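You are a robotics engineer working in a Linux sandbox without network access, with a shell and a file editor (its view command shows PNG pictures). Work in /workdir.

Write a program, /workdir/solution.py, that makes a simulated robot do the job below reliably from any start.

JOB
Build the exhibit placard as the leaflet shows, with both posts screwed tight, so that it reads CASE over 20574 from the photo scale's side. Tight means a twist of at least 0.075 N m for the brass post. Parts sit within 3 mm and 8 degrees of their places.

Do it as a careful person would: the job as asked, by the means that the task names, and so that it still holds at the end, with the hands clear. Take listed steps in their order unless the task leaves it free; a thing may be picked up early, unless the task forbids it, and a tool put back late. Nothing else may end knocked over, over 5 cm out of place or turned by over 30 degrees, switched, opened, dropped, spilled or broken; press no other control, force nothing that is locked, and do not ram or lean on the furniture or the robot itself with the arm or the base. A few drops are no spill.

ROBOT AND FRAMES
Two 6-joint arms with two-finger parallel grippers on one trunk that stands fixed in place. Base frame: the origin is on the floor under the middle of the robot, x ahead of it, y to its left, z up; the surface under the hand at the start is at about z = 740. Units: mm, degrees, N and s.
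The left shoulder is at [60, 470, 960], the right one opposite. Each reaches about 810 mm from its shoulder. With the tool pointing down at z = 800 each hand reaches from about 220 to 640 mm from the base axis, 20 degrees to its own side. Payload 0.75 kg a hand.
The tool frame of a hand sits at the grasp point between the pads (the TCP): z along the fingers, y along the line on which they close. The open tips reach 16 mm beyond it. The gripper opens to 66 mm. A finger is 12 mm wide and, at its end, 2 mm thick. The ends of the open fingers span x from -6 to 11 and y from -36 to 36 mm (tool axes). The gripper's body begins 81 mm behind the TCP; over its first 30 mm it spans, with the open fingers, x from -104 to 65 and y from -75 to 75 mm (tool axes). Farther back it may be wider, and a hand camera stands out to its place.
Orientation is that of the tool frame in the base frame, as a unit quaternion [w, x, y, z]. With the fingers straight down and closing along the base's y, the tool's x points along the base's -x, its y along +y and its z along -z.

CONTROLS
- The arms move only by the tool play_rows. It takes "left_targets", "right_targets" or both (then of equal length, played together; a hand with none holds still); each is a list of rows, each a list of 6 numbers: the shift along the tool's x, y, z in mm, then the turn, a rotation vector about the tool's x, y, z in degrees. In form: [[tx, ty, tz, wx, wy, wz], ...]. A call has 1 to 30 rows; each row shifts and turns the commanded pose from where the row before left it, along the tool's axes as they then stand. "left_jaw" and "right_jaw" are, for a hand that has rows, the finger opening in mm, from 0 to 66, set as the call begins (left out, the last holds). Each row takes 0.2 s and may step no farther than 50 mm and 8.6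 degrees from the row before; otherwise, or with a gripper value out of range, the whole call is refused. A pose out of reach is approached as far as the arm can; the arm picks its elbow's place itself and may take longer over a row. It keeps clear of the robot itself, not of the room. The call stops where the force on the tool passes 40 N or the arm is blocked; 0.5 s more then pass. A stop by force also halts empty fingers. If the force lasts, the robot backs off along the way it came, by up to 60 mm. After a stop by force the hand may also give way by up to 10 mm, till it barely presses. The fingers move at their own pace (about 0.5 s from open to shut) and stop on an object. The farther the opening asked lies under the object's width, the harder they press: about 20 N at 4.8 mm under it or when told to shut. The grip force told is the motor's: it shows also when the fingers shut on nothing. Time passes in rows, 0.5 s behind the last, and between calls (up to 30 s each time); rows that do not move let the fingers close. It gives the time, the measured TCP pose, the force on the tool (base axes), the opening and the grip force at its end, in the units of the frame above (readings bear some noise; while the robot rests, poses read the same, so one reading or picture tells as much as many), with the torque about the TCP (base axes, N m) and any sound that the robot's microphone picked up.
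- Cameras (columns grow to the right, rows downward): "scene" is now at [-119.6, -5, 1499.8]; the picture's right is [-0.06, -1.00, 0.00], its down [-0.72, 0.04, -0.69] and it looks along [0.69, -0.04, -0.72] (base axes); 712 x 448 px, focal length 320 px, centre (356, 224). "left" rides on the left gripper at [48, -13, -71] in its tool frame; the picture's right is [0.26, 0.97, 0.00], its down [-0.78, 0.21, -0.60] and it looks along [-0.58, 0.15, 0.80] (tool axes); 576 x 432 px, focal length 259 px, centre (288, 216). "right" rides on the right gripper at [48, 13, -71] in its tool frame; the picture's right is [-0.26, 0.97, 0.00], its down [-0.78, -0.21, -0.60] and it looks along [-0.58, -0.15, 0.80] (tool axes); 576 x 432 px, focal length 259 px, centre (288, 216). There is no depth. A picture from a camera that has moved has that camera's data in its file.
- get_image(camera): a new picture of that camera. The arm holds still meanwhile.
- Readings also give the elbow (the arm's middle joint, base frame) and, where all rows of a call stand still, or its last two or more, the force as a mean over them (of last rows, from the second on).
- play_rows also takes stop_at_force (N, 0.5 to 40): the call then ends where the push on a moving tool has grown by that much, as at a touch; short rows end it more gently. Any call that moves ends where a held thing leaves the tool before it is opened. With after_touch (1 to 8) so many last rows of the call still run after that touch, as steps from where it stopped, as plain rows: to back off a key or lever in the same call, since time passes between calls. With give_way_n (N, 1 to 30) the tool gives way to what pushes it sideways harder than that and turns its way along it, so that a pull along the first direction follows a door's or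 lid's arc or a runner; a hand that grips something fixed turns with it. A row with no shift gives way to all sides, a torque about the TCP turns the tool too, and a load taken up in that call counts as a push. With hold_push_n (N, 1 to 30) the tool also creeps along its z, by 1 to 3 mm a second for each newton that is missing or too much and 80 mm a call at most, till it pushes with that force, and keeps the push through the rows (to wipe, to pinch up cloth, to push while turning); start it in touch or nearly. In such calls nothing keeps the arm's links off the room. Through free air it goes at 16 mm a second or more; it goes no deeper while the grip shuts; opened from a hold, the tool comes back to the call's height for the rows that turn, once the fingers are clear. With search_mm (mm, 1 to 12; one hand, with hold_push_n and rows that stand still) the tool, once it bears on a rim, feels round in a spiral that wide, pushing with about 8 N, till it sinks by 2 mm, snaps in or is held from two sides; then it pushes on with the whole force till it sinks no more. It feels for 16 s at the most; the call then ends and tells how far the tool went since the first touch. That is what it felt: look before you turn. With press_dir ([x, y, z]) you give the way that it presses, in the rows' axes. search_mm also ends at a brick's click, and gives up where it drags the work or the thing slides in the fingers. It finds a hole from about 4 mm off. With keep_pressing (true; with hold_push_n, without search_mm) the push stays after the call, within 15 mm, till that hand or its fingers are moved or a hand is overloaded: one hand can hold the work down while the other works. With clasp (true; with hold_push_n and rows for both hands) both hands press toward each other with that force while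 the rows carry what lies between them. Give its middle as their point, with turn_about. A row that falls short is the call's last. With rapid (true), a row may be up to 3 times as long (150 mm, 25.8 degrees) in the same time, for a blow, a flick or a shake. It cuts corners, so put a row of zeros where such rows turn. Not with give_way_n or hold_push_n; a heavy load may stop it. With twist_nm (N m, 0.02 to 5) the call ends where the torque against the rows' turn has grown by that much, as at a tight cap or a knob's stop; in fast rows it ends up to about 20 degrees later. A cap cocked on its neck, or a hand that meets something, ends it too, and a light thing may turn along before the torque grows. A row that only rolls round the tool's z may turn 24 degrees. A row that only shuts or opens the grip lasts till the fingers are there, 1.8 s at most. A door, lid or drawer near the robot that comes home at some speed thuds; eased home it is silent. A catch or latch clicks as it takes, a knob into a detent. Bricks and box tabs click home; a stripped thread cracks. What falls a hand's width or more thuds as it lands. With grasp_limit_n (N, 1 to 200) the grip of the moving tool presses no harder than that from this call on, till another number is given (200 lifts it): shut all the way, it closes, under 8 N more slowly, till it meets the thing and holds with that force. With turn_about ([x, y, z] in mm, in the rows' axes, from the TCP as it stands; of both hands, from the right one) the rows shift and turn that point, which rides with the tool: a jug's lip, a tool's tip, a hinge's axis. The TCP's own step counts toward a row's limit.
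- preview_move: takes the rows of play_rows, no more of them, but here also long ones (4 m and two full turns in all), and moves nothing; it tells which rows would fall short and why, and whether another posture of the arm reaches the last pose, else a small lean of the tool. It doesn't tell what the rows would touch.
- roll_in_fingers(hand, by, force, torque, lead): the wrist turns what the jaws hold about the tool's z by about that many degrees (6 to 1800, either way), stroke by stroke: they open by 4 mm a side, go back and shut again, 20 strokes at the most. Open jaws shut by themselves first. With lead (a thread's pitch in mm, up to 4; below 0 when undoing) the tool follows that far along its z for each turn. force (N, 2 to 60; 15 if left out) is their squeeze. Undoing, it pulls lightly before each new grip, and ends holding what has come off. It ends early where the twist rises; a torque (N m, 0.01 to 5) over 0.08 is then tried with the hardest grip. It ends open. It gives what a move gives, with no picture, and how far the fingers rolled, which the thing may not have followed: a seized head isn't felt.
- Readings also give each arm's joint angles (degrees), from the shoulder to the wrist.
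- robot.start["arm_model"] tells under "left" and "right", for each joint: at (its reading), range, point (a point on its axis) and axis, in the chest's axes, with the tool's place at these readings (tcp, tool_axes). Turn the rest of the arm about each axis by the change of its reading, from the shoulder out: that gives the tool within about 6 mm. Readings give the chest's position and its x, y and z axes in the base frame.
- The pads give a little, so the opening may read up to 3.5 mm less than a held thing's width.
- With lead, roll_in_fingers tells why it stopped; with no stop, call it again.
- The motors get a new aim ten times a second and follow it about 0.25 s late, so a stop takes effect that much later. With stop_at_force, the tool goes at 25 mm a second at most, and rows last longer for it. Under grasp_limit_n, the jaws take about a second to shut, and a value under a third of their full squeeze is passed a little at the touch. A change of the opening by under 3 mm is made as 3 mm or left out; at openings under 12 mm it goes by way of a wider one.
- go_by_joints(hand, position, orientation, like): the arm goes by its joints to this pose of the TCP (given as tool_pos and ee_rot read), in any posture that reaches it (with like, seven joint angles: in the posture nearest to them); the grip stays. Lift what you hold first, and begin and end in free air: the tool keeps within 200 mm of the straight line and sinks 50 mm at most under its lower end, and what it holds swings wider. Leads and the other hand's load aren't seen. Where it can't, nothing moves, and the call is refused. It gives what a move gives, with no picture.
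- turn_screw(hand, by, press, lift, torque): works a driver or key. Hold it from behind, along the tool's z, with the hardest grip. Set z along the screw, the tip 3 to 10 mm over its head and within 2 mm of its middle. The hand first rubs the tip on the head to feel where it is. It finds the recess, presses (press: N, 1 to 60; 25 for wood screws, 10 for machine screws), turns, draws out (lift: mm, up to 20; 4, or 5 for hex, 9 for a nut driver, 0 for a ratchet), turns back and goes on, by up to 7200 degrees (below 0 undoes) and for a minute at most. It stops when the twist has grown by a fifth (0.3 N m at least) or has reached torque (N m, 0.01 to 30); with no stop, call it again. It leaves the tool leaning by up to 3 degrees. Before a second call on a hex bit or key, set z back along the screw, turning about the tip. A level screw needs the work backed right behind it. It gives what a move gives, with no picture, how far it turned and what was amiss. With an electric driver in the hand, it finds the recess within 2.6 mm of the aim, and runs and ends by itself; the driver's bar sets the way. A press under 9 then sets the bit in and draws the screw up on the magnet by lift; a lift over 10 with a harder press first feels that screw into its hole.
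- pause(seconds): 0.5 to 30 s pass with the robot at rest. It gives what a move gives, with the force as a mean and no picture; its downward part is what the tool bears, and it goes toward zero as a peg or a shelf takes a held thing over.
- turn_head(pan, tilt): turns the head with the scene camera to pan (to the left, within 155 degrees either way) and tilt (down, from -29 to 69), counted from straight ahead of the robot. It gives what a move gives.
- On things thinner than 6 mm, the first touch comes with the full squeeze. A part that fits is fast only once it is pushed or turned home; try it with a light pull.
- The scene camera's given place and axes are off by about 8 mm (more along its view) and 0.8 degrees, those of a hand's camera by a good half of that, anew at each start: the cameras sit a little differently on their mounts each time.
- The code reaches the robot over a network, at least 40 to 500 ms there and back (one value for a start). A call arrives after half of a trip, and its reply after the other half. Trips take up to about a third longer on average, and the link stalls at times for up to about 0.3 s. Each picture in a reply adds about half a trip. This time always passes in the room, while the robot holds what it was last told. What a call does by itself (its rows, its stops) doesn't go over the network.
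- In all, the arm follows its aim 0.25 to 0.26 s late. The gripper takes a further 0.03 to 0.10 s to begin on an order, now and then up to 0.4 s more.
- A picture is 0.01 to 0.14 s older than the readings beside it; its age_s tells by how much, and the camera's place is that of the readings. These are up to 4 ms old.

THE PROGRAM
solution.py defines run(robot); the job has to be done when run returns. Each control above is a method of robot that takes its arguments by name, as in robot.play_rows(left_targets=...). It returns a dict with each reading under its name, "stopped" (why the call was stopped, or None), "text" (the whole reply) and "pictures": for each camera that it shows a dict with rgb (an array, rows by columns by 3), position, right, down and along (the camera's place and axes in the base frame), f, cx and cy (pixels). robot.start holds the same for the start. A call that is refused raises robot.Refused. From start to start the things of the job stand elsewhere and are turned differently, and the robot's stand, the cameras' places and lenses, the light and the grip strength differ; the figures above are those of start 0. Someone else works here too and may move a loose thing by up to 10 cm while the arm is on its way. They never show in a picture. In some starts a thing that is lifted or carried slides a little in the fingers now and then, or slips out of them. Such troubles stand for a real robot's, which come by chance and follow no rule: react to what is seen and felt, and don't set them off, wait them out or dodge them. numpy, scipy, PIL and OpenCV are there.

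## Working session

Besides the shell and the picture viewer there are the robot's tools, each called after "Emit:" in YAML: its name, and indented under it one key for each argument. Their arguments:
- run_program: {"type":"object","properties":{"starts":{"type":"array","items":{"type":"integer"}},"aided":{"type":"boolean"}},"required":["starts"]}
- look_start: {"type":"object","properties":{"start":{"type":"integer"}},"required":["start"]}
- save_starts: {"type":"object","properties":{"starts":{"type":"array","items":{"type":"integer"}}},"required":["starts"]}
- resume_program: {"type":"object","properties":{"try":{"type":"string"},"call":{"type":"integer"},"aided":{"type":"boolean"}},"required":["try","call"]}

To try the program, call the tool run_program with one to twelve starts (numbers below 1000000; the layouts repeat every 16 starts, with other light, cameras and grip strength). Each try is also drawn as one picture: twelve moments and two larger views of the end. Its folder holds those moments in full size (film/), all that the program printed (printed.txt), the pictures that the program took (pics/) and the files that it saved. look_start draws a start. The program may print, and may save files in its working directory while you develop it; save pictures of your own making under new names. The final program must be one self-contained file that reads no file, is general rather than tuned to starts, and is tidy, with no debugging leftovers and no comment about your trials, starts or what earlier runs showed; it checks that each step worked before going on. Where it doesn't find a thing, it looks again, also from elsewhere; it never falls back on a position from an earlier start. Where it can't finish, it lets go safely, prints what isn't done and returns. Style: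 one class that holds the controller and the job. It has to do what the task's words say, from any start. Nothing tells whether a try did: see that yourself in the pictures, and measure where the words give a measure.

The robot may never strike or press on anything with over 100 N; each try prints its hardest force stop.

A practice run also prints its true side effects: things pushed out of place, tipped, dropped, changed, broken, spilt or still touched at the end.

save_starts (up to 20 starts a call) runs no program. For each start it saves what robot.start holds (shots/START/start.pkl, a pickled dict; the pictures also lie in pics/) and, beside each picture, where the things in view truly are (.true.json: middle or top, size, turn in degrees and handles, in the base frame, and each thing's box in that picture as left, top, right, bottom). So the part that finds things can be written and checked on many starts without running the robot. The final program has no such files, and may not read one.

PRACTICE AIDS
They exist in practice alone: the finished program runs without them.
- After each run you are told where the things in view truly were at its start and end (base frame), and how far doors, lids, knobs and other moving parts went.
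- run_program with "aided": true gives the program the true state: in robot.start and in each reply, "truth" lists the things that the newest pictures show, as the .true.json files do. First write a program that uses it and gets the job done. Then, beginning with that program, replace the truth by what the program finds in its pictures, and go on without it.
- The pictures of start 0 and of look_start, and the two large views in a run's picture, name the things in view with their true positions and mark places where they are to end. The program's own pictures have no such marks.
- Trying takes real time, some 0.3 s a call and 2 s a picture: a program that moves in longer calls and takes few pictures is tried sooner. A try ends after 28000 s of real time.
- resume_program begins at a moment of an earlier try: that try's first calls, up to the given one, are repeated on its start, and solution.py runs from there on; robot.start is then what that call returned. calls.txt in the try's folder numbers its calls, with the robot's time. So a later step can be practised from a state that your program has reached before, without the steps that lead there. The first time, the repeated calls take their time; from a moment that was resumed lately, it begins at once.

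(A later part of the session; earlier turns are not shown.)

```bash
cd /workdir && cat src/d_state.py src/e_motion.py
```

```text
# ---------------------------------------------------------------- the controller and the job

Setback = RuntimeError


class PlacardBuilder:
    """Keeps one joint estimate of the arms, cameras and parts, and builds the placard with it."""

    def __init__(self, robot):
        self.robot, self.reading = robot, robot.start
        self.troubles = Setback, ValueError, robot.Refused
        self.rng = np.random.default_rng(0)
        self.cover = np.zeros((0, 0))
        self.links, self.arms = [], {}
        self.stand, self.unseen, self.kits, self.area, self.upset = boxes(), boxes(), KITS, WORK_AREA, False
        self.scene = self.new_link(np.eye(4), [5, 5, 9, .6, .6, .6])
        for hand in HANDS:
            shoulder = shift(*np.round(self.reading["chest position"]) + [60, 470 * SIDE[hand], 0])
            tool = self.read_tool(hand)
            given = inv(tool) @ self.given_camera(self.reading["pictures"][hand])
            self.arms[hand] = Record(
                hand=hand, shoulder=shoulder, command=tool, synced=False, held=None, misses=[],
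                q=inverse(inv(shoulder) @ tool), trim=np.zeros(6), way=np.zeros(6), gap=OPEN, force=np.zeros(3),
                stand=self.new_link(shift(z=-4) @ shoulder, [4, 4, 4, .6, .6, .6]),
                zero=self.new_link(np.zeros(6), [.8, .8, .8, 2.6, 2.2, 2.2]),
                play=self.new_link(np.eye(4), [.8, .8, .8, .25, .25, .25]),
                mount=self.new_link(given, [3.5, 3.5, 7, .45, .45, .45]))
        self.parts = [Record(kind=kind, shape=SHAPES[kind], parent=None, link=self.new_link(np.eye(4), np.zeros(6)),
                             found=False, measured=False, placed=False, astray=False, marks=0, looks=0,
                             failures=0, turned=0, twist=0)
                      for kind in SHAPES for _ in range(COUNTS.get(kind, 1))]
        self.base = self.parts[0]

    # ------------------------------------------------------------ the estimate

    def new_link(self, value, sigmas):
        """Adds six unknowns to the estimate: a pose, or the zero errors of an arm's joints."""
        first = len(self.cover)
        link = Record(value=value, slot=slice(first, first + 6), sigmas=np.array(sigmas, float))
        self.cover = np.pad(self.cover, (0, 6))
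        self.cover[link.slot, link.slot] = np.diag(link.sigmas ** 2)
        self.links.append(link)
        return link

    def loosen(self, link, sigmas, keep=1.):
        """Makes a link less certain; `keep` is the share of its old error that remains."""
        self.cover[link.slot] *= keep
        self.cover[:, link.slot] *= keep
        self.cover[link.slot, link.slot] += np.diag(np.square(sigmas)) if np.ndim(sigmas) == 1 else sigmas

    def through(self, start, link):
        """Extends a pose, with its slopes in the unknowns, by one link."""
        T, slopes = start[0] @ link.value, start[1].copy()
        slopes[:, link.slot] += adjoint(T)
        return T, slopes

    def locate(self, thing):
        """The world pose of an arm's tool, a part or the world (None), with its slopes."""
        if thing is None:
            return np.eye(4), np.zeros((6, len(self.cover)))
        if not hasattr(thing, "hand"):
            return self.through(self.locate(thing.parent), thing.link)
        stand, slopes = self.through(self.locate(None), thing.stand)
        q = thing.q + thing.zero.value
        tool = stand @ forward(q)
        slopes[:, thing.zero.slot] = adjoint(tool) @ joint_slopes(q)
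        return self.through((tool, slopes), thing.play)

    def where(self, thing):
        return self.locate(thing)[0]

    def camera(self, view):
        if view.arm:
            return self.through(self.locate(view.arm), view.arm.mount)
        return self.through((view.given, self.locate(None)[1]), self.scene)

    @staticmethod
    def relative(frame, thing):
        """A located thing's pose from a located frame, with the slopes of a twist of the thing."""
        return inv(frame[0]) @ thing[0], adjoint(inv(thing[0])) @ (thing[1] - frame[1])

    def learn(self, slopes, weight, pull, floor):
        """Takes in a measured twist, given by its normal equations, with `floor` as its least covariance."""
        spread = self.cover @ slopes.T
        gain = spread @ np.linalg.inv(np.eye(6) + weight @ (slopes @ spread + floor))
        change = gain @ pull
        self.cover -= gain @ weight @ spread.T
        self.cover = (self.cover + self.cover.T) / 2
        for link in self.links:
            step = change[link.slot]
            link.value = link.value + step if link.value.ndim == 1 else link.value @ twist(step)

    def attach(self, part, parent, T, sigmas):
        """From now on the part rides with `parent`, at about T from it."""
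        part.parent, part.link.value = parent, T
        self.loosen(part.link, sigmas, keep=0)

    def levelled(self, part, sigmas):
        """The covariance of a part for errors given in the world's axes."""
        carry = np.kron(np.eye(2), self.where(part)[:3, :3].T) * sigmas
        return carry @ carry.T

    def stand_at(self, part, T, sigmas):
        """From now on the part stands by itself, at about T."""
        self.attach(part, None, T, np.zeros(6))
        self.loosen(part.link, self.levelled(part, sigmas))

    def reframe(self, part, T):
        """Moves a part's frame by a turn that leaves its outline the same."""
        carry, slot = adjoint(inv(T)), part.link.slot
        self.cover[slot] = carry @ self.cover[slot]
        self.cover[:, slot] = self.cover[:, slot] @ carry.T
        part.link.value = part.link.value @ T

    def every(self, kind):
        return [part for part in self.parts if part.kind == kind]

    # ------------------------------------------------------------ readings

    def read_tool(self, hand):
        w, x, y, z = self.reading[hand + "_ee_rot"]
        return pose(Rotation.from_quat([x, y, z, w]).as_matrix(), self.reading[hand + "_tool_pos"])

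    @staticmethod
    def given_camera(picture):
        axes = np.array([picture["right"], picture["down"], picture["along"]]).T
        return pose(Rotation.from_matrix(axes).as_matrix(), picture["position"])

    def read_joints(self, arm):
        """The joint angles that fit both the rounded joint readings and the tool reading."""
        flip = -SIDE[arm.hand]
        q = np.delete(self.reading[arm.hand + "_joint angles"], 2) * [flip, 1, 1, flip, 1, flip]
        slopes, miss = joint_slopes(q), untwist(inv(arm.shoulder @ forward(q)) @ self.read_tool(arm.hand))
        return q + np.linalg.solve(slopes.T @ slopes + 2.5 * np.eye(6), slopes.T @ miss)

    def note_joints(self, arm):
        """Takes in the readings. What was known of the joints' play fades as they move or take load."""
        q, force = self.read_joints(arm), np.array(self.reading[arm.hand + "_force"])
        keep = np.exp(-norm(q - arm.q) / 40 - max(norm(force - arm.force) - 3, 0) / 80)
        arm.play.value = twist(keep * untwist(arm.play.value))
        self.loosen(arm.play, arm.play.sigmas * np.sqrt(1 - keep ** 2), keep)
        for link in (arm.stand, arm.zero):
            self.loosen(link, link.sigmas * .02 * np.sqrt(1 - keep))
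        arm.q, arm.force = q, force

    def call(self, control, **arguments):
        self.reading = getattr(self.robot, control)(**arguments)
        for hand, arm in self.arms.items():
            self.note_joints(arm)
            arm.gap = self.reading[hand + "_finger_gap"]
        return self.reading

    # ------------------------------------------------------------ seeing

    def picture(self, arm=None):
        """A new picture from that arm's camera, or from the scene camera."""
        name = arm.hand if arm else "scene"
        picture = self.robot.get_image(camera=name)["pictures"][name]
        view = Record(arm=arm, image=np.asarray(picture["rgb"], np.float32), f=picture["f"], maps={},
                      centre=np.array([picture["cx"], picture["cy"]]) - .5, given=self.given_camera(picture),
                      blur=1.1 if arm else .7)
        view.free = np.pad(np.ones(np.array(view.image.shape[:2]) - 8, bool), 4)
        if arm:
            view.inside = view.free.copy()
            view.free &= finger_mask(view, arm.mount.value, arm.gap)
            arm.view = view
        return view

    def arm_solid(self, arm):
        """Boxes round an arm's gripper and forearm as it stands."""
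        elbow = arm.stand.value @ link_frames(arm.q + arm.zero.value)[2]
        return joined([moved(self.where(arm), gripper_boxes(arm.hand, arm.gap)), moved(elbow, FOREARM_BOX)])

    def part_solids(self, but=()):
        return joined(moved(self.where(part), part.shape.solid) for part in self.parts
                      if part.found and not any(part is other for other in but))

    def screened(self, view, part, eyes, points):
        """For each eye, which points of a part lie behind another part or the other arm."""
        holder = [other for other in self.parts if other.found and (other is part.parent or other.kind == "block")]
        screens = joined([self.part_solids(but=[part] + holder)]
                         + [self.arm_solid(arm) for arm in self.arms.values() if arm is not view.arm])
        seat = joined([moved(self.where(other), other.shape.solid) for other in holder if other is not part]
                      + [self.stand])
        return [hidden(eye, points, screens, 1.5) | hidden(eye, points, seat, -.3) for eye in eyes]

    def match(self, view, T, edges, cover):
        """The best fit of edges that are expected at T from the camera, or None."""
        points, _, normals, shown = project(view, T, edges)
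        if shown.sum() < 12:
            return None
        slopes = edge_slopes(view, T, points[shown], normals[shown])
        doubt = np.sqrt(np.percentile(np.einsum("ni,ij,nj->n", slopes, cover, slopes), 85))
        fits = [fit_edges(view, T, edges, cover, np.zeros(6), (6, 4, 3, 2))]
        if doubt > 2 or not fits[0] or fits[0].share < .7:
            starts = search(view, T, edges, cover, self.rng, 3000 if doubt > 8 else 800)
            fits += [fit_edges(view, T, edges, cover, start, (4, 3, 2, 2)) for start in starts[[0, 3, 9]]]
        fits = [fit for fit in fits if fit and fit.count >= 12]
        most = max([fit.count for fit in fits], default=1)
        return max(fits, key=lambda fit: fit.share + .3 * fit.count / most - .004 * fit.surprise, default=None)

    def open_edges(self, view, part, T):
        """Those edges of a part at T that nothing hides from a camera."""
        edges = part.shape.edges
        return edges[~self.screened(view, part, [self.camera(view)[0][:3, 3]], apply(T, edges[:, :3]))[0]]

    def track(self, view, part, need=.55, stray=None, within=None):
        """Measures a part in a picture. True if it is there, False if not, None if out of sight.

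        `stray` is the covariance of a sudden shift that the part may have had since it was last seen,
        and `within` that of where it lies in this picture, if that is known.
        """
        T, slopes = self.relative(self.camera(view), self.locate(part))
        edges = self.open_edges(view, part, self.where(part))
        if project(view, T, edges)[3].sum() < 20:
            return None
        sight = np.r_[inv(T)[:3, 3], 0, 0, 0] * part.shape.depth_doubt
        nod = np.r_[0, 0, 0, unit(np.cross(Z, sight[:3]))] * (5 if part.kind == "post" else 0)
        floor = (np.diag([.15, .15, .15, .1, .1, .1]) ** 2 * max(1, norm(T[:3, 3]) / 200) ** 2
                 + np.outer(sight, sight) + np.outer(nod, nod))
        cover = floor + (slopes @ self.cover @ slopes.T if within is None else within)
        fit = self.match(view, T, edges, cover)
        if part.kind == "post" and part.parent is None and tilt(self.where(part)) > 70:
            need -= .12     # The shaded underside of a lying post hardly shows.
        if fit and (fit.share < need or fit.surprise > 45):
            fit = None
        if stray is not None and (not fit or fit.share < .9):
            wide = self.match(view, T, edges, cover + stray)
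            if wide and wide.count >= 34 and wide.share > (fit.share + .07 + 3 / wide.count if fit else need + .15):
                self.loosen(part.link, stray)
                fit = wide
        if fit:
            # The hand that holds the title sees it end on, and can't tell how it lies lengthwise.
            blind = 20 * bool(view.arm and view.arm is part.parent and part.kind == "title")
            self.learn(slopes, fit.weight, fit.pull, floor + np.diag([blind, 0, 0, 0, 0, 0]) ** 2)
            if part.kind in TILES and view.arm:
                self.read_marks(view, part, T @ twist(fit.change))
            clear = fit.share > .72 and fit.count > .3 * len(part.shape.edges)
            part.measured |= bool(view.arm and within is None and clear)
        return bool(fit)

    def relocate(self, view, part, need=.5):
        """Tracks a part that may have been nudged."""
        return self.track(view, part, need, self.levelled(part, NUDGED))

    def lengthwise(self, view, part, shifts):
        """How well a long part fits a picture at some shifts along its length, in which its sides look alike."""
        back, leeway = inv(self.camera(view)[0]), np.diag([3, 1, 1, 1, .5, .5]) ** 2
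        return np.array([fit_score(view, back @ T, self.open_edges(view, part, T), leeway)
                         for T in self.where(part) @ shift(shifts)])

    def has_slid(self, view, part):
        """Whether a long part fits a picture better farther along its length."""
        if part.kind not in BARS and part is not self.base:
            return False
        shifts = np.arange(-112, 113, 4)
        scores = self.lengthwise(view, part, shifts)
        return scores[abs(shifts) > 10].max() > max(scores[abs(shifts) < 10].max(), 0) + 12

    def find_fingers(self, arm):
        """Finds the camera's true place on the gripper from the outline of the fingers."""
        view = self.picture(arm)
        view.free = view.inside
        T, slopes = self.relative(self.camera(view), self.locate(arm))
        fit = self.match(view, T, finger_edges(arm.gap), slopes @ self.cover @ slopes.T + .01 * np.eye(6))
        found = fit is not None and fit.share > .7
        if found:
            self.learn(slopes, fit.weight, fit.pull, .05 ** 2 * np.eye(6))
        return found

    def workable(self, points):
        return ((points[:, :2] > self.area[0]) & (points[:, :2] < self.area[1])).all(1)

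    def discover(self, view, open_pixels, shape, rests, tumbled=False, count=16000):
        """The pose at which a picture best bears out a shape on pixels of its colour, and how well it does.

        The shape lies on the table in one of the rests, or if `tumbled` askew on or against other things.
        """
        camera, draw = self.camera(view)[0], self.rng
        standing = joined([DESK] + [moved(self.where(part), part.shape.solid) for part in self.parts
                                    if part.found and part.parent is None and part.kind != "block"])
        (frames, halves), screens = shape.solid, joined([standing, self.kits])
        boxed = np.arange(40) % len(frames)
        inner = frames[boxed] @ shift(*(draw.permuted(np.linspace([-.85] * 3, .85, 40), axis=0) * halves[boxed]).T)
        inner, edges, length = inner[:, :3, 3], some_edges(shape.edges, draw), abs(inner[:, 0, 3]).max()

        def colour_merit(poses):
            filled = look_up(open_pixels, pixels(view, apply(inv(camera) @ poses, inner))).mean(1)
            filled *= self.workable(poses[:, :3, 3])
            if tumbled and shape is BARE_POST:
                # Seen end on, a post would fit any spot of brass.
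                filled *= abs((unit(camera[:3, 3] - poses[:, :3, 3]) * poses[:, :3, 2]).sum(1)) < .75
            k = filled > .2
            filled[k] *= ((clearance(poses[k, None] @ frames, halves, standing, 0.) > -6)
                          & ~hidden(camera[:3, 3], apply(poses[k], inner.mean(0)) + 12 * Z, screens))
            return np.minimum(filled / shape.fill, .8 + .2 * filled)

        rays = (np.argwhere(open_pixels)[:, ::-1] - view.centre) / view.f @ camera[:3, :2].T + camera[:3, 2]
        rays /= np.minimum(rays[:, 2:], -.05)
        rays = rays[self.workable(camera[:3, 3] + rays * (TABLE + 30 - camera[2, 3]))]
        if len(rays) < 12:
            return None, 0
        poses = turn(Z, draw.uniform(0, 360, count)) @ draw.choice(rests, count)
        if tumbled:
            lean = turn(Z, draw.uniform(0, 360, count)) @ turn(X, draw.uniform(0, 1, count) ** 2 * 50)
            poses = shift(z=draw.uniform(0, 1, count) ** 2 * 90) @ lean @ poses
        shown = (poses @ shift(*draw.choice(inner, count).T))[:, :3, 3]
        spots = camera[:3, 3] + draw.choice(rays, count) * (TABLE + shown[:, 2:] - camera[2, 3])
        poses = shift(*(spots - shown).T[:2], TABLE) @ poses
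        poses = poses[colour_merit(poses) > .45][:2500, None]
        if not len(poses):
            return None, 0
        rounds = ((9, 1, 100), (7, 1, 50), (7, .7, 30), (5, .5, 16), (5, .4, 8), (3, .25, 4))
        for spread, scatter, kept in [*np.repeat(rounds, 1 + 2 * tumbled, 0), (3, 0, 1)]:
            flat = poses.reshape(-1, 4, 4)
            merit = edge_support(view, inv(camera) @ flat, edges, int(spread)) * colour_merit(flat)
            merit = merit.reshape(len(poses), -1)
            best = poses[np.arange(len(poses)), merit.argmax(1)][np.argsort(-merit.max(1))[:int(kept)], None]
            size = (len(best), max(12, 400 // int(kept)))
            x, y, spin, slide, near, pitch, roll = draw.normal(size=(7, *size)) * draw.uniform(.1, 1, size) * scatter
            spin = spin * 600 / (norm(halves).max() + 10) + 180 * (draw.random(size) < .15)
            middle = apply(best, inner.mean(0))
            jolt = shift(7 * x, 7 * y) @ turn(Z, spin)
            if tumbled:
                nearer = unit(camera[:3, 3] - middle) * near[..., None] * 15
                jolt = pose(place=nearer) @ jolt @ turn(X, 12 * roll) @ turn(Y, 12 * pitch)
            jolted = pose(place=middle) @ jolt @ pose(place=-middle) @ best
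            poses = np.concatenate([best, jolted @ shift(slide * length * .7 * (shape is not BARE_POST))], 1)
        return best[0, 0], merit.max()

    def best_guess(self, view, open_pixels, missing):
        """Where a picture shows one of some like parts, or a pair of them: shape, pose and whether tumbled."""
        kind = missing[0].kind
        usual, loose = (POST_PAIR if kind == "post" and missing[1:] else SHAPES[kind],
                        BARE_POST if kind == "post" else SHAPES[kind])
        ways = [(usual, usual.rests[:1], False), (loose, loose.rests[1:], False), (loose, loose.rests, True)]
        ways = ways[:1 if not self.upset or len(loose.rests) == 1 else 3 if view.arm else 2]
        poses, merits = zip(*[self.discover(view, open_pixels, *way) for way in ways])
        best = np.argmax(np.array(merits) - [0, .03, .09][:len(ways)])
        return ways[best][0], poses[best] if merits[best] > .45 else None, ways[best][2]

    def find_missing(self, view):
        """Looks in a picture for the parts whose places aren't known."""
        back = inv(self.camera(view)[0])
        spots = pixels(view, apply(back, np.stack(grid(*np.linspace(*self.area, 40).T, [TABLE]), -1)))
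        spots = spots[look_up(view.free, spots)]
        for kind, usual in SHAPES.items() if len(spots) > 20 else ():
            missing = [part for part in self.every(kind) if not part.found]
            if not missing or view.arm and kind in SCENERY:
                continue
            # What fell may lie on the base or the block; otherwise just the things of a like colour are left out.
            known = [moved(self.where(other), other.shape.solid) for other in self.parts if other.found and (
                other.kind not in ("base", "block") if self.upset and view.arm
                else other.shape.edges[0, 12] == usual.edges[0, 12])]
            taken = joined(known + [self.arm_solid(arm) for arm in self.arms.values() if arm is not view.arm])
            open_pixels = coloured(view, usual.colour, np.median(look_up(view.image, spots), 0))
            open_pixels &= view.free & ~shadow(view, moved(back, taken))
            for _ in range(len(missing) + 2):
                shape, T, tumbled = self.best_guess(view, open_pixels, missing)
                if T is None:
                    break
                for part, x in zip(missing, (-PAIR, PAIR) if shape is POST_PAIR else [0]):
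                    part.shape = usual if shape is POST_PAIR else shape
                    self.adopt(view, part, T @ shift(x), tumbled)
                missing = [part for part in missing if not part.found]
                if not missing:
                    break
                open_pixels &= ~shadow(view, moved(back @ T, shape.solid))

    def adopt(self, view, part, T, tumbled):
        """Takes a discovered pose as a part's, if the part's edges fit there."""
        block, eye = self.every("block")[0], self.camera(view)[0][:3, 3]
        on_block = block.found and (abs(apply(inv(self.where(block)), T[:3, 3])[:2]) < (85, 75)).all()
        if part.kind in TILES and on_block and not tumbled:
            T = shift(*(eye - T[:3, 3]) * (7 if tilt(T) < 30 else 16) / (eye[2] - T[2, 3])) @ T
        lean = 20 if tumbled else 2 if part.kind == "post" else .1
        height = 20 if tumbled else 1.5 if on_block else .2
        part.measured, part.marks, part.looks, part.astray = False, 0, int(bool(view.arm)), self.upset
        self.stand_at(part, T, [30, 30, height, lean, lean, 15])
        sight = np.r_[apply(inv(T), eye), 0, 0, 0] * .05
        within = self.levelled(part, [4, 4, 2, 1, 1, 4]) + tumbled * (np.outer(sight, sight) + 12 * np.eye(6))
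        part.found = bool(self.track(view, part, .7 if view.arm else .5, within=within))
        if part is self.base and part.found and not self.upset:
            self.kits, self.area = moved(shift(y=T[1, 3]), KITS), WORK_AREA + [0, T[1, 3]]

    def weigh_bar(self, view, bar):
        """Adds what a bar's slots, sockets or squares tell of which way up it lies, and rights its frame."""
        centre, back = bar.shape.solid[0][0], inv(self.camera(view)[0])
        flip, leeway = centre @ turn(X, 180) @ inv(centre), np.diag([3, 1, 1, 1, .5, .5]) ** 2
        for sign, T in ((1, self.where(bar)), (-1, self.where(bar) @ flip)):
            edges = self.open_edges(view, bar, T)
            bar.marks += sign * fit_score(view, back @ T, edges[edges[:, 12] == DARK], leeway)
        if bar.marks < 0:
            self.reframe(bar, flip)
            bar.marks = -bar.marks

    def read_marks(self, view, tile, T):
        """Adds what a picture tells of a tile's glyph, for each way round that the tile may be."""
        glyphs, eye = TEXT[tile.kind], self.camera(view)[0][:3, 3]
        tile.marks = tile.marks + np.zeros((len(glyphs), len(FLIPS)))
        across, down = np.meshgrid(np.arange(-15.5, 16) / 24, np.arange(-15.5, 16) / 24)
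        for (k, flip), (middle, right, up, size) in itertools.product(enumerate(FLIPS), MARKS):
            points = apply(T @ flip, middle + size * (across[..., None] * right - down[..., None] * up))
            core, sight = points[5:27:3, 5:27:3].reshape(-1, 3), apply(T @ flip, middle)
            facing = -unit(sight) @ (T @ flip)[:3, :3] @ np.cross(right, up)
            weight = min((facing * size * view.f / norm(sight) - 7) / 10, 1)
            if weight <= 0 or facing < .2 or not look_up(view.free, pixels(view, core)).all():
                continue
            if self.screened(view, tile, [eye], apply(self.camera(view)[0], core))[0].any():
                continue
            grey = np.log(sample(view.image, pixels(view, points))[..., :2].mean(-1) + 10)
            likeness = np.array([cv2.matchTemplate(grey, glyph_image(glyph), cv2.TM_CCOEFF_NORMED).max()
                                 for glyph in glyphs])
            contrast = np.ptp(np.percentile(grey[5:-5, 7:-7], (8, 92)))
            if likeness.max() > .55 and contrast > .3:
                tile.marks[:, k] += weight * (likeness - .45)
            elif contrast < .5:
                tile.marks[:, k] -= .4 * weight

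    def read_row(self, kind):
        """Gives each tile of a kind its place in the text, the flip that rights it, and how sure those are."""
        tiles = self.every(kind)
        marks = np.array([tile.marks + np.zeros((len(tiles), len(FLIPS))) for tile in tiles])
        marks[[not tile.astray for tile in tiles], :, 2:] = -9
        orders = np.array(list(itertools.permutations(range(len(tiles)))))
        totals = marks.max(2)[np.arange(len(tiles)), orders].sum(1)
        for i, (tile, place) in enumerate(zip(tiles, orders[totals.argmax()])):
            second, first = np.sort(marks[i, place])[-2:]
            tile.place, tile.flip = place, marks[i, place].argmax()
            tile.sureness = min(first - second, totals.max() - totals[orders[:, i] != place].max(), first + .1)
        return sorted(tiles, key=lambda tile: tile.place)
    # ------------------------------------------------------------ moving

    def joints_for(self, arm, T):
        """The joint readings at which the tool truly stands at T."""
        return inverse(inv(arm.stand.value) @ T @ inv(arm.play.value)) - arm.zero.value

    def tool_at(self, arm, q):
        return arm.stand.value @ forward(q + arm.zero.value) @ arm.play.value

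    def command(self, arm, targets, jaw=None, **options):
        """Plays commanded poses as rows. True if the arm went through with them."""
        rows, last = [], arm.command
        for target in targets:
            step = untwist(inv(last) @ target)
            count = int(max(norm(step[:3]) / 48, norm(step[3:]) / 8.3)) + 1
            for following in between(last, target, np.arange(1, count + 1) / count):
                rows.append(untwist(inv(last) @ following).tolist())
                last = following
        if jaw is not None:
            options[arm.hand + "_jaw"] = float(jaw)
        for chunk in np.array_split(rows, (len(rows) + 29) // 30):
            reply = self.call("play_rows", **{arm.hand + "_targets": chunk.tolist()}, **options)
            if reply["stopped"] or "out of reach" in reply["text"]:
                arm.command, arm.way, arm.synced = self.read_tool(arm.hand), np.zeros(6), False
                return False
        arm.command = last
        return True

    def sync(self, arm):
        """Makes the robot's command known, by a short move up. The tool must be in free air."""
        if arm.synced:
            return
        T = self.within_reach(arm, shift(z=10) @ self.read_tool(arm.hand))
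        x, y, z, w = Rotation.from_matrix(T[:3, :3]).as_quat()
        try:
            self.call("go_by_joints", hand=arm.hand, position=T[:3, 3].tolist(), orientation=[w, x, y, z],
                      like=self.reading[arm.hand + "_joint angles"])
        except self.robot.Refused:
            return
        arm.synced, arm.trim = not self.reading["stopped"], np.zeros(6)
        arm.command = T if arm.synced else self.read_tool(arm.hand)

    def follow(self, arm, path, jaw=None, rest=1, free=True, **options):
        """Leads the joints through the readings in `path`, making up for their sag and friction."""
        targets, last = [], arm.q
        for q in path:
            moves = abs(q - last) > [.03, .08, .1, .15, .15, .15]
            arm.way, last = np.where(moves, np.sign(q - last), arm.way), np.where(moves, q, last)
            sag, friction = joint_give(q)
            targets.append(arm.shoulder @ forward(last + arm.way * friction - sag - arm.trim))
        done = self.command(arm, targets + targets[-1:] * rest, jaw, **options)
        if done and free:
            arm.trim = np.clip(arm.trim + (arm.q - last) * [.9, .9, .9, .6, .6, .8], -TRIM_LIMIT, TRIM_LIMIT)
        return done

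    def line(self, arm, T, step=12., **options):
        """Moves the tool straight to T."""
        now = self.where(arm)
        change = untwist(inv(now) @ T)
        count = int(max(norm(change[:3]) / step, norm(change[3:]) * 4 / step)) + 1
        return self.follow(arm, self.joints_for(arm, between(now, T, np.arange(1, count + 1) / count)), **options)

    def settle(self, arm, T, point=PAD, within=.5, tries=4):
        """Corrects the tool till a point of it lies where T would have it. Gives what is left."""
        for remaining in range(tries, -1, -1):
            error = inv(T) @ self.where(arm)
            miss = T[:3, :3] @ (apply(error, point) - point)
            left = max(norm(miss * [1, 1, .4]), norm(untwist(error)[3:]) * 1.2)
            if left < within or not remaining:
                return left
            self.line(arm, T)

    def set_jaw(self, arm, gap, rows=3):
        self.command(arm, [arm.command] * rows, gap)

    def relax(self, arm):
        """Takes the lead out of the command, so that the arm neither presses nor creeps."""
        arm.way = np.zeros(6)
        self.follow(arm, [arm.q], free=False)
```

```bash
cd /workdir && cat dev/devlib.py dev/e15.py dev/e13.py dev/replay.py dev/brief.sh; ls runs | tail -70 | tr '\n' ' '; ls dev
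```

```text
# ======== development only
import pickle,traceback,time,sys
np.set_printoptions(precision=2,suppress=True,linewidth=160)
KIND={'placard base':'base','letter rail':'rail','title bar':'title','photo scale':'scale','brass post':'post','number tile':'number','letter tile':'letter','tile block':'block','leaflet':'leaflet'}
class Logged:
    def __init__(s,robot): s.robot=robot; s.start=robot.start; s.Refused=robot.Refused; s.log=[]; s.notes=[]; s.n=0
    def __getattr__(s,name):
        f=getattr(s.robot,name)
        def g(**a):
            try: r=f(**a)
            except s.Refused as e: s.log.append((name,a,{'refused':str(e)})); s.notes.append((len(s.log),'REFUSED %s %s'%(name,e))); raise
            s.log.append((name,a,r))
            if 'text' in r and name!='get_image':
                extra=[l for l in r['text'].split('\n') if l.strip() and not any(l.startswith(k) for k in ('stops so far','clock','left_','right_','chest','head','truth','left joints','right joints'))]
                if extra: s.notes.append((len(s.log),'   <%s> '%name+' | '.join(extra)[:400]))
            return r
        return g
class Dev(PlacardBuilder):
    def __init__(s,robot):
        super().__init__(Logged(robot)); s.fits=[]; s.these=[]; s.lastfit=None; s.t0=time.process_time(); s.glyphs=[]
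        for i,p in enumerate(s.parts): p.number=i
    def say(s,*a): s.robot.notes.append((len(s.robot.log),' '.join(str(np.round(x,2)) if isinstance(x,(float,np.ndarray,np.floating)) else str(x) for x in a)))
    def picture(s,arm=None):
        v=super().picture(arm); v.n=len(s.robot.log); return v
    def match(s,view,T,edges,cover):
        f=super().match(view,T,edges,cover); s.lastfit=f; s.these.append(f)
        if f: s.fits.append(dict(n=view.n,uv=f.uv,agrees=f.agrees,share=f.share,T=T@twist(f.change),kind=getattr(s,'tracking',None),f=view.f,centre=view.centre))
        return f
    def track(s,view,part,*a,**k):
        s.tracking=part.kind; s.these=[]; s.loosened=False
        r=super().track(view,part,*a,**k); s.tracking=None
        if r is not None: s.say('   track',view.arm.hand[0] if view.arm else 's',part.kind,part.number,r,'STRAYED' if s.loosened else '',*[('%.2f n%d s%.0f %s'%(f.share,f.count,f.surprise,np.round(f.change,1)) if f else '-') for f in s.these])
        if len(s.these)>1 and s.these[1] and not s.loosened and r: s.fits.pop()
        elif len(s.these)>1 and s.these[0] and s.these[1]: s.fits.pop(-2)
        return r
    def loosen(s,*a,**k): s.loosened=True; super().loosen(*a,**k)
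    def dump(s):
        s.say('cpu',time.process_time()-s.t0,'clock',s.reading['clock'])
        pickle.dump((s.robot.start,s.robot.log),open('log.pkl','wb')); pickle.dump(s.fits,open('fits.pkl','wb')); pickle.dump(s.glyphs,open('glyphs.pkl','wb'))
        open('notes.txt','w').write(''.join('%d %s\n'%n for n in s.robot.notes))
    def dbg(s,view,tile,k,size,grey,likeness,contrast,weight): s.glyphs.append((getattr(view,'n',0),tile.number,k,size,grey,likeness,contrast,weight))
    def from_truth(s,truth,sig=(1,1,.2,.1,.1,1)):
        for t in truth:
            k=KIND.get(t['name'])
            if k:
                p=[p for p in s.every(k) if not p.found][0]; p.found=p.measured=True
                s.attach(p,None,shift(t['centre'][0],t['centre'][1],t['foot_top_z'][0])@turn(Z,t['yaw']),(2,2,.5,2,2,.1) if k=='post' else sig)
    def of(s,kind): return [p for p in s.parts if p.kind==kind]
    def adopt(s,view,part,T,tumbled):
        super().adopt(view,part,T,tumbled); s.say('ADOPT',view.arm.hand[0] if view.arm else 's',part.kind,part.number,part.found,T[:3,3].round(),'%.0f %.0f'%(heading(T),tilt(T)),'TUMBLED' if tumbled else '',np.array(s.merit),'share %.2f'%(s.lastfit.share if s.lastfit else 0))
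    def plan(s,part,seat,*a,**k):
        h=super().plan(part,seat,*a,**k); s.say('PLAN',part.kind,part.number,h.arm.hand,'w',h.width,'pad',apply(h.grip,PAD).round(),'lean %.0f off %.0f'%(np.degrees(np.arctan2(h.grip[2,0],-h.grip[2,2])),norm(untwist(inv(h.grip)@h.approach)[3:])),'take %.1f give %.1f'%(h.take,h.give),'' if h.station is None else 'station %s %.0f %.0f'%(h.station[:3,3].round(),heading(h.station),tilt(h.station))); return h
    def check(s,truth):
        out=[]; B=[t for t in truth if t['name']=='placard base']; W=shift(*B[0]['centre'][:2],740)@turn(Z,B[0]['yaw'])@inv(s.where(s.base)) if B and s.base.found else np.eye(4)
        for p in s.parts:
            if not p.found: out.append('no-'+p.kind); continue
            T=[t for t in truth if KIND.get(t['name'])==p.kind]
            if not T or p.kind=='leaflet': continue
            c=apply(W,s.middle(p))[:2]; t=min(T,key=lambda t:norm(c-t['centre'][:2])); d=norm(c-t['centre'][:2]); a=(heading(s.where(p))-t['yaw']+180)%360-180
            if p.kind not in TILES+('base',) or not p.measured: a=(a+90)%180-90
            if d>(6 if p.measured else 16) or abs(a)>(5 if p.measured else 30) and p.kind!='post': out.append('BAD-%s%d(%.0f,%.0f)'%(p.kind,p.number,d,a))
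        return out
def guarded(robot,f):
    b=Dev(robot)
    try: f(b)
    except Exception: b.say(traceback.format_exc()); sys.stdout.write(traceback.format_exc()[-120:])
    finally: b.dump()
def status(b,arm,tag):
    r=b.reading; h=arm.hand
    b.say(tag,'t',r['clock'],'F',r[h+'_force'],'T',r[h+'_ft_torque'],'gap',arm.gap,r[h+'_grasp_force'])
def truth(b,name,near):
    T=[t for t in b.robot.log[-1][2].get('truth',[]) if t['name']==name]
    if T: t=min(T,key=lambda t:norm(np.array(t['centre'])-near)); b.say('   truth',{k:v for k,v in t.items() if k not in('box','name','size')})
def tr(b,part):
    T=[t for t in b.robot.log[-1][2].get('truth',[]) if KIND.get(t['name'])==part.kind]
    if T:
        W=b.where(part); c=apply(W,part.shape.solid[0][0,:3,3]); t=min(T,key=lambda t:norm(np.array(t['centre'])-c)); b.say('   truth',t['centre'],'yaw',t['yaw'],'tilt',t['tilt'],t['foot_top_z'],'est',c,'%.0f %.0f'%(heading(W),tilt(W)))
def _peck(s,arm,seat,aim):
    h=PlacardBuilder.peck(s,arm,seat,aim); tr(s,arm.held); s.say('PECK',arm.held.kind,'aim',np.array(aim,float),'hover',s.hov[:3],'felt',s.felt[:3],'seen',s.offset(arm.held,seat),'F',arm.force); return h
def _lower(s,arm,seat,*a,**k):
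    s.hov=s.offset(arm.held,seat); h=PlacardBuilder.lower(s,arm,seat,*a,**k); s.felt=s.offset(arm.held,seat); return h
Dev.peck=_peck; Dev.lower=_lower
# goes on from a saved state of an earlier try
import pickle
def run(robot):
    global print
    k=min((130,131),key=lambda k:abs(pickle.load(open('/workdir/dev/st%d.pkl'%k,'rb'))['reading']['clock']-robot.start.get('clock',0)))
    st=pickle.load(open('/workdir/dev/st%d.pkl'%k,'rb'))
    def init(s,r):
        s.__dict__.update(st); s.robot=r; s.fits=[]; s.glyphs=[]; s.these=[]; s.lastfit=None; s.troubles=Setback,ValueError,r.Refused
        for p in s.parts: p.shape=BARE_POST if p.shape=='BARE' else SHAPES[p.kind]
    PlacardBuilder.__init__=init; _print('state',k)
    guarded(robot,exp)
_mark('rake')
# lets three parts fall on their first lift or carry
_print=print
def _pick(s,part,hold):
    key=(part.kind,sum(p.placed for p in s.every(part.kind)))
    if key in s.drops and not hasattr(part.parent,'hand'): s.armed=s.drops.pop(key)
    s.say('>> pick',part.kind,part.number); PlacardBuilder.pick(s,part,hold)
def _command(s,arm,targets,jaw=None,**o):
    if s.armed is not None and arm.held and jaw is None:
        if len(targets)>s.armed:
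            k,s.armed=s.armed,None; part=arm.held
            PlacardBuilder.command(s,arm,targets[:k+1]); s.say('DROP',part.kind,part.number,s.middle(part).round())
            s.set_jaw(arm,arm.width+9,3); s.set_jaw(arm,0,4); s.dropped=part
            arm.command,arm.way,arm.synced=s.read_tool(arm.hand),np.zeros(6),False
            return False
        s.armed-=len(targets)
    return PlacardBuilder.command(s,arm,targets,jaw,**o)
def _survey(s):
    s.say('>> survey','t=%.0f'%s.reading['clock']); n=len(s.robot.log)
    try: PlacardBuilder.survey(s)
    finally:
        if s.dropped:
            p=s.dropped; c=s.middle(p); T=[t for r in s.robot.log[n:] for t in r[2].get('truth',[]) if KIND.get(t['name'])==p.kind]
            t=min(T,key=lambda t:norm(c-t['centre']),default={}); s.say('FOUND',p.kind,p.found,c.round(),'%.0f %.0f'%(heading(s.where(p)),tilt(s.where(p))),'truth',t.get('centre'),t.get('yaw'),t.get('tilt'))
Dev.pick=_pick; Dev.command=_command; Dev.survey=_survey; Dev.armed=Dev.dropped=None
def exp(b):
    global print
    seen=[]; rng=np.random.default_rng(int(abs(b.reading['left_tool_pos'][0])*10+b.reading['pictures']['scene']['rgb'][::9,::9].sum()))
    kinds=['post','number','rail','letter','title','scale']
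    b.drops={(k,int(rng.integers(COUNTS.get(k,1)))):int(rng.integers(5,26)) for k in rng.choice(kinds,3,replace=False,p=[.12,.27,.15,.22,.12,.12])}; b.say('DROPS',b.drops)
    def print(*a):
        b.say('PRINT',*a); seen.append(a)
        if 'Setback' not in a[0]: _print(*a)
        if seen.count(a)>=4 and 'arm was stopped' not in a[0] or len(seen)>11: _print(*a); raise KeyError('enough')
    b.build()
def run(robot): guarded(robot,exp)
"""replay.py RUN N -> runs the run's own solution on its log up to call N; pickles the builder's state to /tmp/state_RUN_N.pkl"""
import sys,pickle,os,importlib.util,numpy as np
class Stop(BaseException): pass
class Fake:
    class Refused(Exception): pass
    def __init__(s,start,log,n): s.start=start; s.log=log; s.i=0; s.n=n
    def __getattr__(s,name):
        def g(**a):
            if s.i>=s.n or s.i>=len(s.log): raise Stop()
            nm,args,r=s.log[s.i]; s.i+=1
            if nm!=name: print('DIVERGED at',s.i,nm,name); raise Stop()
            if 'refused' in r: raise s.Refused(r['refused'])
            return r
        return g
def load(path):
    spec=importlib.util.spec_from_file_location('m',path); m=importlib.util.module_from_spec(spec); sys.modules['m']=m; spec.loader.exec_module(m); return m
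def state(run,n,code=None):
    """The builder at call n of a run; with `code`, as an instance of that file's Dev."""
    f='/tmp/state_%s_%d.pkl'%(run,n); d='/workdir/runs/'+run
    if not os.path.exists(f):
        m=load(d+'/solution.py'); start,log=pickle.load(open(d+'/log.pkl','rb'))
        b=m.Dev(Fake(start,log,n))
        try: m.exp(b)
        except (Stop,KeyError): pass
        for p in b.parts: p.shape='BARE' if p.shape is m.BARE_POST else p.kind
        st={k:v for k,v in b.__dict__.items() if k not in('robot','fits','glyphs','these','lastfit')}
        pickle.dump(st,open(f,'wb'))
    m=load(code or '/workdir/dev/sol.py'); st=pickle.load(open(f,'rb'))
    b=m.Dev.__new__(m.Dev); b.__dict__.update(st); b.fits=[];b.glyphs=[];b.these=[];b.lastfit=None
    b.robot=m.Record(log=[],notes=[],Refused=Fake.Refused)
    for p in b.parts: p.shape=m.BARE_POST if p.shape=='BARE' else m.SHAPES[p.kind]
    return m,b
if __name__=='__main__': state(sys.argv[1],int(sys.argv[2]))
#!/bin/bash
# brief.sh RUN from to [width]
awk -v a=$2 -v b=$3 '$1>=a && $1<=b' runs/$1/notes.txt | cut -c1-${4:-170}
025_start69 025_start70 025_start71 025_start72 025_start73 025_start74 025_start75 026_start76 026_start77 026_start78 026_start79 026_start80 026_start81 026_start83 026_start84 026_start87 026_start88 026_start89 026_start90 027_start49 027_start51 027_start53 027_start55 027_start56 027_start59 027_start60 027_start91 027_start92 027_start93 027_start94 027_start95 028_start196 028_start197 028_start198 028_start199 028_start200 028_start201 028_start202 028_start203 028_start204 028_start205 028_start206 028_start207 029_start130 029_start131 029_start49 029_start56 029_start59 029_start60 030_start130 030_start131 030_start95 031_start130 032_start131 033_start130 034_start130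 035_start131 036_start130 037_start208 037_start209 037_start210 037_start211 037_start228 037_start229 037_start232 037_start233 037_start234 037_start237 037_start238 037_start239 a3.py
base1.py
base2.py
brief.sh
build.py
calls.py
cmdq.py
col.py
crop.py
devlib.py
disc.py
disc2.py
disc3.py
e1.py
e10.py
e11.py
e12.py
e13.py
e14.py
e15.py
e2.py
e3.py
e4.py
e5.py
e6.py
e7.py
e8.py
e9.py
ends.py
fing0.py
fing1.py
fits1.pkl
fits2.pkl
fric.py
gl.py
kin.pkl
kin1.py
kin2.py
kin3.py
lay.py
lf.py
none.py
offdrop.py
offplan.py
path.py
pecks.py
plain_028.py
plain_037.py
prof.py
rect.py
rectfit.py
replay.py
sagfit.py
sagfit2.py
sheet.py
show.py
slide.py
sol.py
st130.pkl
st131.pkl
sub.py
t1.py
t2.py
t3.py
util.py
verify.py
vis0.py
xlib.py
```

```bash
cd /workdir && for d in runs/02[3-9]_start* runs/03*_start*; do [ -f $d/notes.txt ] && grep -h "PUT scale" $d/notes.txt | sed "s|^|$(basename $d) |"; done | cut -c1-120; grep -l "tuck" runs/*/notes.txt 2>/dev/null | head; grep -h "scale isn't in" runs/*/notes.txt | wc -l; grep -l "scale isn't in" runs/*/notes.txt; cat src/f_travel.py
```

```text
023_start32 855 PUT scale [ 0.81 -0.01 -0.57  0.94  0.13 -0.44]
023_start33 793 PUT scale [ 0.28 -1.24  0.01  0.54 -0.2  -0.34]
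023_start34 960 PUT scale [-0.22 -1.81 -0.1   0.34 -0.16  0.44]
023_start35 894 PUT scale [ 0.83 -1.46  0.26  0.12 -0.14 -0.13]
023_start36 1522 PUT scale [ 0.01 -0.26 -0.19  1.02  0.23  0.22]
023_start37 830 PUT scale [ 0.27 -1.56  0.29  0.35 -0.12 -0.08]
023_start38 860 PUT scale [ 0.95  0.23 -0.47  0.33  0.21 -0.4 ]
023_start42 1148 PUT scale [ 0.4   1.05 -1.31  7.83 -0.11  0.36]
023_start45 861 PUT scale [ 1.15 -1.04  0.2  -0.38 -0.15  0.09]
023_start46 807 PUT scale [-0.2  -0.37 -0.21 -0.2   0.03 -0.01]
023_start47 968 PUT scale [ 0.86 -1.38  0.1  -0.   -0.11  0.12]
025_start64 1142 PUT scale [-0.2  -1.56 -0.    0.35 -0.04  0.26]
025_start65 849 PUT scale [ 0.36 -1.13  0.09  0.26 -0.15  0.06]
025_start66 802 PUT scale [ 1.02 -1.32  0.49 -0.08 -0.18 -0.05]
025_start67 920 PUT scale [-0.32 -1.25  0.26  0.76 -0.23  0.06]
025_start69 844 PUT scale [-0.38 -0.95  0.53  0.57 -0.13 -0.32]
025_start70 815 PUT scale [ 0.23 -1.    0.   -0.26 -0.13  0.49]
025_start71 796 PUT scale [ 1.15 -1.17  0.55  0.02 -0.23  0.03]
025_start72 780 PUT scale [ 0.05  0.08 -0.28  1.1   0.22 -0.32]
025_start75 853 PUT scale [-0.82 -0.9   0.08  0.34 -0.14  0.06]
026_start76 878 PUT scale [ 0.59 -0.41 -0.4   0.6  -0.   -0.67]
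026_start77 965 PUT scale [ 0.78 -1.23  0.01  0.15 -0.05 -0.37]
026_start78 1048 PUT scale [ 0.64 -0.85 -0.52  0.63 -0.04 -0.34]
026_start79 971 PUT scale [ 1.27 -1.5  -0.24  0.17 -0.03 -0.01]
026_start80 899 PUT scale [ 0.09 -0.3  -0.29  0.48  0.07 -0.27]
026_start81 826 PUT scale [ 0.42 -1.3  -0.19  0.28 -0.11 -0.1 ]
026_start83 906 PUT scale [ 0.64 -0.2  -0.63  0.35  0.11 -0.47]
026_start84 1252 PUT scale [ 1.72  1.02 -1.93  5.21  0.03  0.25]
026_start87 844 PUT scale [ 0.83 -1.47  0.5   0.1  -0.38  0.23]
026_start88 810 PUT scale [-0.06  0.11 -0.43  1.09  0.15  0.31]
026_start89 922 PUT scale [ 0.32 -1.17 -0.29  0.65 -0.09 -0.36]
026_start90 1017 PUT scale [ 1.21 -0.08 -1.78  3.72 -0.09  0.17]
027_start51 1016 PUT scale [ 0.32 -1.58  0.01  0.31 -0.11 -0.02]
027_start55 992 PUT scale [ 0.12 -1.61  0.4   0.58 -0.08  0.07]
027_start93 1009 PUT scale [ 0.68 -1.29  0.11  0.21 -0.01 -0.09]
027_start94 1117 PUT scale [ 0.65  0.23 -0.87  0.57  0.26 -0.38]
029_start49 962 PUT scale [ 1.15 -1.36  0.06  0.52 -0.12  0.05]
029_start56 957 PUT scale [ 1.39 -1.76  0.27 -0.41 -0.12 -0.02]
029_start59 923 PUT scale [ 1.07 -1.41  0.27  0.51 -0.17  0.08]
030_start130 912 PUT scale [-0.4  -1.39 -0.09  0.18  0.03  0.14]
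030_start131 1074 PUT scale [ 0.72 -1.29 -0.26  0.49 -0.03  0.  ]
030_start95 1107 PUT scale [-0.06 -1.33  0.49 -0.28 -0.21  0.05]
035_start131 405 PUT scale [ 0.79 -0.97  0.04 -0.38 -0.09  0.19]
036_start130 700 PUT scale [ 0.85 -1.52  0.05 -0.39 -0.09  0.04]
4
runs/021_start1/notes.txt
runs/021_start5/notes.txt
runs/022_start24/notes.txt
runs/027_start92/notes.txt
    # ------------------------------------------------------------ free ways

    def obstacles(self, arms, but=()):
        """The room, the given arms and all parts but some, as boxes."""
        return joined([ROOM, self.kits, self.stand, self.unseen, self.part_solids(but), *map(self.arm_solid, arms)])

    def room(self, arm, q, gap, solid=None, enough=40.):
        """The arm's clearance for each of the joint readings q: from the solid, or loaded from all."""
        links = link_frames(q + arm.zero.value)
        tools = (arm.stand.value @ links[-1] @ arm.play.value)[:, None]
        own = [moved(tools, gripper_boxes(arm.hand, gap)), moved(arm.stand.value @ links[2][:, None], FOREARM_BOX)]
        if solid is None:
            solid = self.obstacles([self.other(arm)], [arm.held])
            own += [moved(tools @ arm.held.link.value, arm.held.shape.solid)] if arm.held else []
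        frames, halves = zip(*own)
        return clearance(np.concatenate(frames, 1), np.vstack(halves), solid, enough)

    def other(self, arm):
        return self.arms[OTHER[arm.hand]]

    def within_reach(self, arm, T, limit=594.):
        """The pose T, drawn toward the shoulder if the arm would be stretched there."""
        wrist = T[:3, 3] - WRIST * T[:3, 2] - arm.stand.value[:3, 3]
        excess = norm(wrist[:2]) - np.sqrt(max(limit ** 2 - wrist[2] ** 2, 0))
        return shift(*-unit(wrist[:2]) * max(excess, 0)) @ T

    @staticmethod
    def eased(corners, pace=1.):
        """Joint readings, one for each row, that start and stop gently at each corner."""
        path = []
        for a, b in zip(corners, corners[1:]):
            step = untwist(inv(forward(a)) @ forward(b))
            size = max(norm(step[:3]) / 26, norm(step[3:]) / 5, abs(b - a).max() / 5.5) / pace
            if size > .02:
                count = int(size) + 2
                path.append(a + np.outer(1 - np.cos(np.arange(1, count + 1) * np.pi / count), b - a) / 2)
        return np.vstack(path) if path else corners[-1][None]

    def travel(self, arm, T, jaw=None, pace=1.):
        """Takes the tool to T on a way that keeps clear of everything known."""
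        self.sync(arm)
        gap = max(arm.gap, jaw or 0)
        ends = arm.q, self.joints_for(arm, T)
        near = self.room(arm, np.array(ends), gap)

        def raised(q, height, back=0.):
            tool = shift(z=height) @ self.tool_at(arm, q)
            inward = unit(arm.stand.value[:2, 3] - tool[:2, 3])
            q = self.joints_for(arm, self.within_reach(arm, shift(*inward * back) @ tool))
            return np.clip(q, *JOINT_RANGE)

        lifts = ((0, 0), (45, 0), (90, 0), (150, 0), (210, 0), (90, 90), (180, 120), (270, 120))
        options = sorted(itertools.product(lifts, repeat=2), key=lambda pair: np.sum(pair))
        best = None
        for first, last in options:
            corners = [ends[0], raised(ends[0], *first) if first[0] else ends[0],
                       raised(ends[1], *last) if last[0] else ends[1], ends[1]]
            path = self.eased(corners, .8)
            places = self.tool_at(arm, np.vstack([ends[0], path]))[:, :3, 3]
            gone = np.cumsum(norm(np.diff(places, axis=0)))
            wanted = np.minimum(np.minimum(near[0] + .15 * gone, near[1] + .15 * (gone[-1] - gone)) - 2, 26)
            spare = (self.room(arm, path, gap, enough=28.) - wanted).min()
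            if best is None or spare > best[0]:
                best = spare, corners
            if spare >= 0:
                break
        if best[0] < -18:
            raise Setback("no free way for the %s arm" % arm.hand)
        if not self.follow(arm, self.eased(best[1], pace), jaw, rest=2):
            why = self.reading["stopped"] or "out of reach"
            raise Setback("the %s arm was stopped on its way (%s)" % (arm.hand, why))

    def park(self, arm):
        """Draws an arm back to its own side, out of the other's way and the scene camera's view."""
        rest = shift(300, 520 * SIDE[arm.hand], 1030) @ DOWN
        if norm(self.where(arm)[:3, 3] - rest[:3, 3]) > 60:
            self.travel(arm, rest, None if arm.held else OPEN)

    # ------------------------------------------------------------ looking

    def viewpoint(self, arm, point, parts, distance, elevation, sides, width, count=900):
        """A tool pose from which that arm's camera sees most of the parts round a point, and its merit."""
        draw = self.rng.uniform
        aim = turn(X, -draw(8, 24, count)) @ turn(Y, draw(-12, 12, count))
        cameras = (shift(*point) @ turn(Z, self.rng.choice(sides, count) + draw(-width, width, count))
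                   @ turn(Y, 90 - draw(*elevation, count)) @ shift(z=draw(*distance, count)) @ DOWN
                   @ turn(Z, draw(-180, 180, count)) @ aim)
        tools = cameras @ inv(arm.mount.value)
        q = self.joints_for(arm, tools)
        effort = abs(q - arm.q) @ [.012, .012, .012, .006, .008, .005] + np.maximum(tilt(tools @ DOWN) - 45, 0) / 30
        fit = np.flatnonzero(joint_room(q) > 4)
        fit = fit[np.argsort(effort[fit])[:120]]
        fit = fit[self.room(arm, q[fit], OPEN, enough=26.) > 24][:36]
        lens = Record(f=arm.view.f, centre=arm.view.centre, free=arm.view.inside, arm=arm)
        lens.free = cv2.erode((finger_mask(lens, arm.mount.value, OPEN) & lens.free).astype(np.uint8),
                              np.ones((21, 21), np.uint8)) > 0
        merit = -effort[fit]
        for part in parts:
            T = self.where(part)
            few = part.shape.edges[self.rng.permutation(len(part.shape.edges))[:160]]
            covered = self.screened(lens, part, cameras[fit, :3, 3], apply(T, few[:, :3]))
            for i, camera in enumerate(cameras[fit]):
                points, _, normals, shown = project(lens, inv(camera) @ T, few)
                shown &= ~covered[i]
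                slopes = edge_slopes(lens, inv(camera) @ T, points[shown], normals[shown]) * [1, 1, 1, .7, .7, .7]
                merit[i] += np.linalg.slogdet(np.eye(6) + slopes.T @ slopes / 8)[1] / 2 + 2 * shown.mean()
        return (tools[fit[merit.argmax()]], merit.max()) if len(fit) else (None, -np.inf)

    def look(self, point, parts, distance, elevation=(35, 85), sides=(0,), width=180, arms=None):
        """Takes a picture of the parts with the best placed empty hand, from near the given sides if it can."""
        arms = arms or [arm for arm in self.arms.values() if not arm.held]
        for more in range(4):
            ranges = np.multiply(distance, (1, 1 + .4 * more)), np.add(elevation, (-4 * more, 8 * more)).clip(15, 88)
            choices = [(*self.viewpoint(arm, point, parts, *ranges, sides, width + 35 * more), arm) for arm in arms]
            T, _, arm = max(choices, key=lambda choice: choice[1], default=[None] * 3)
            if T is not None:
                if not any(part is self.other(arm).held for part in parts):
                    self.park(self.other(arm))
                self.travel(arm, T, OPEN)
                return self.picture(arm)
        return None
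```

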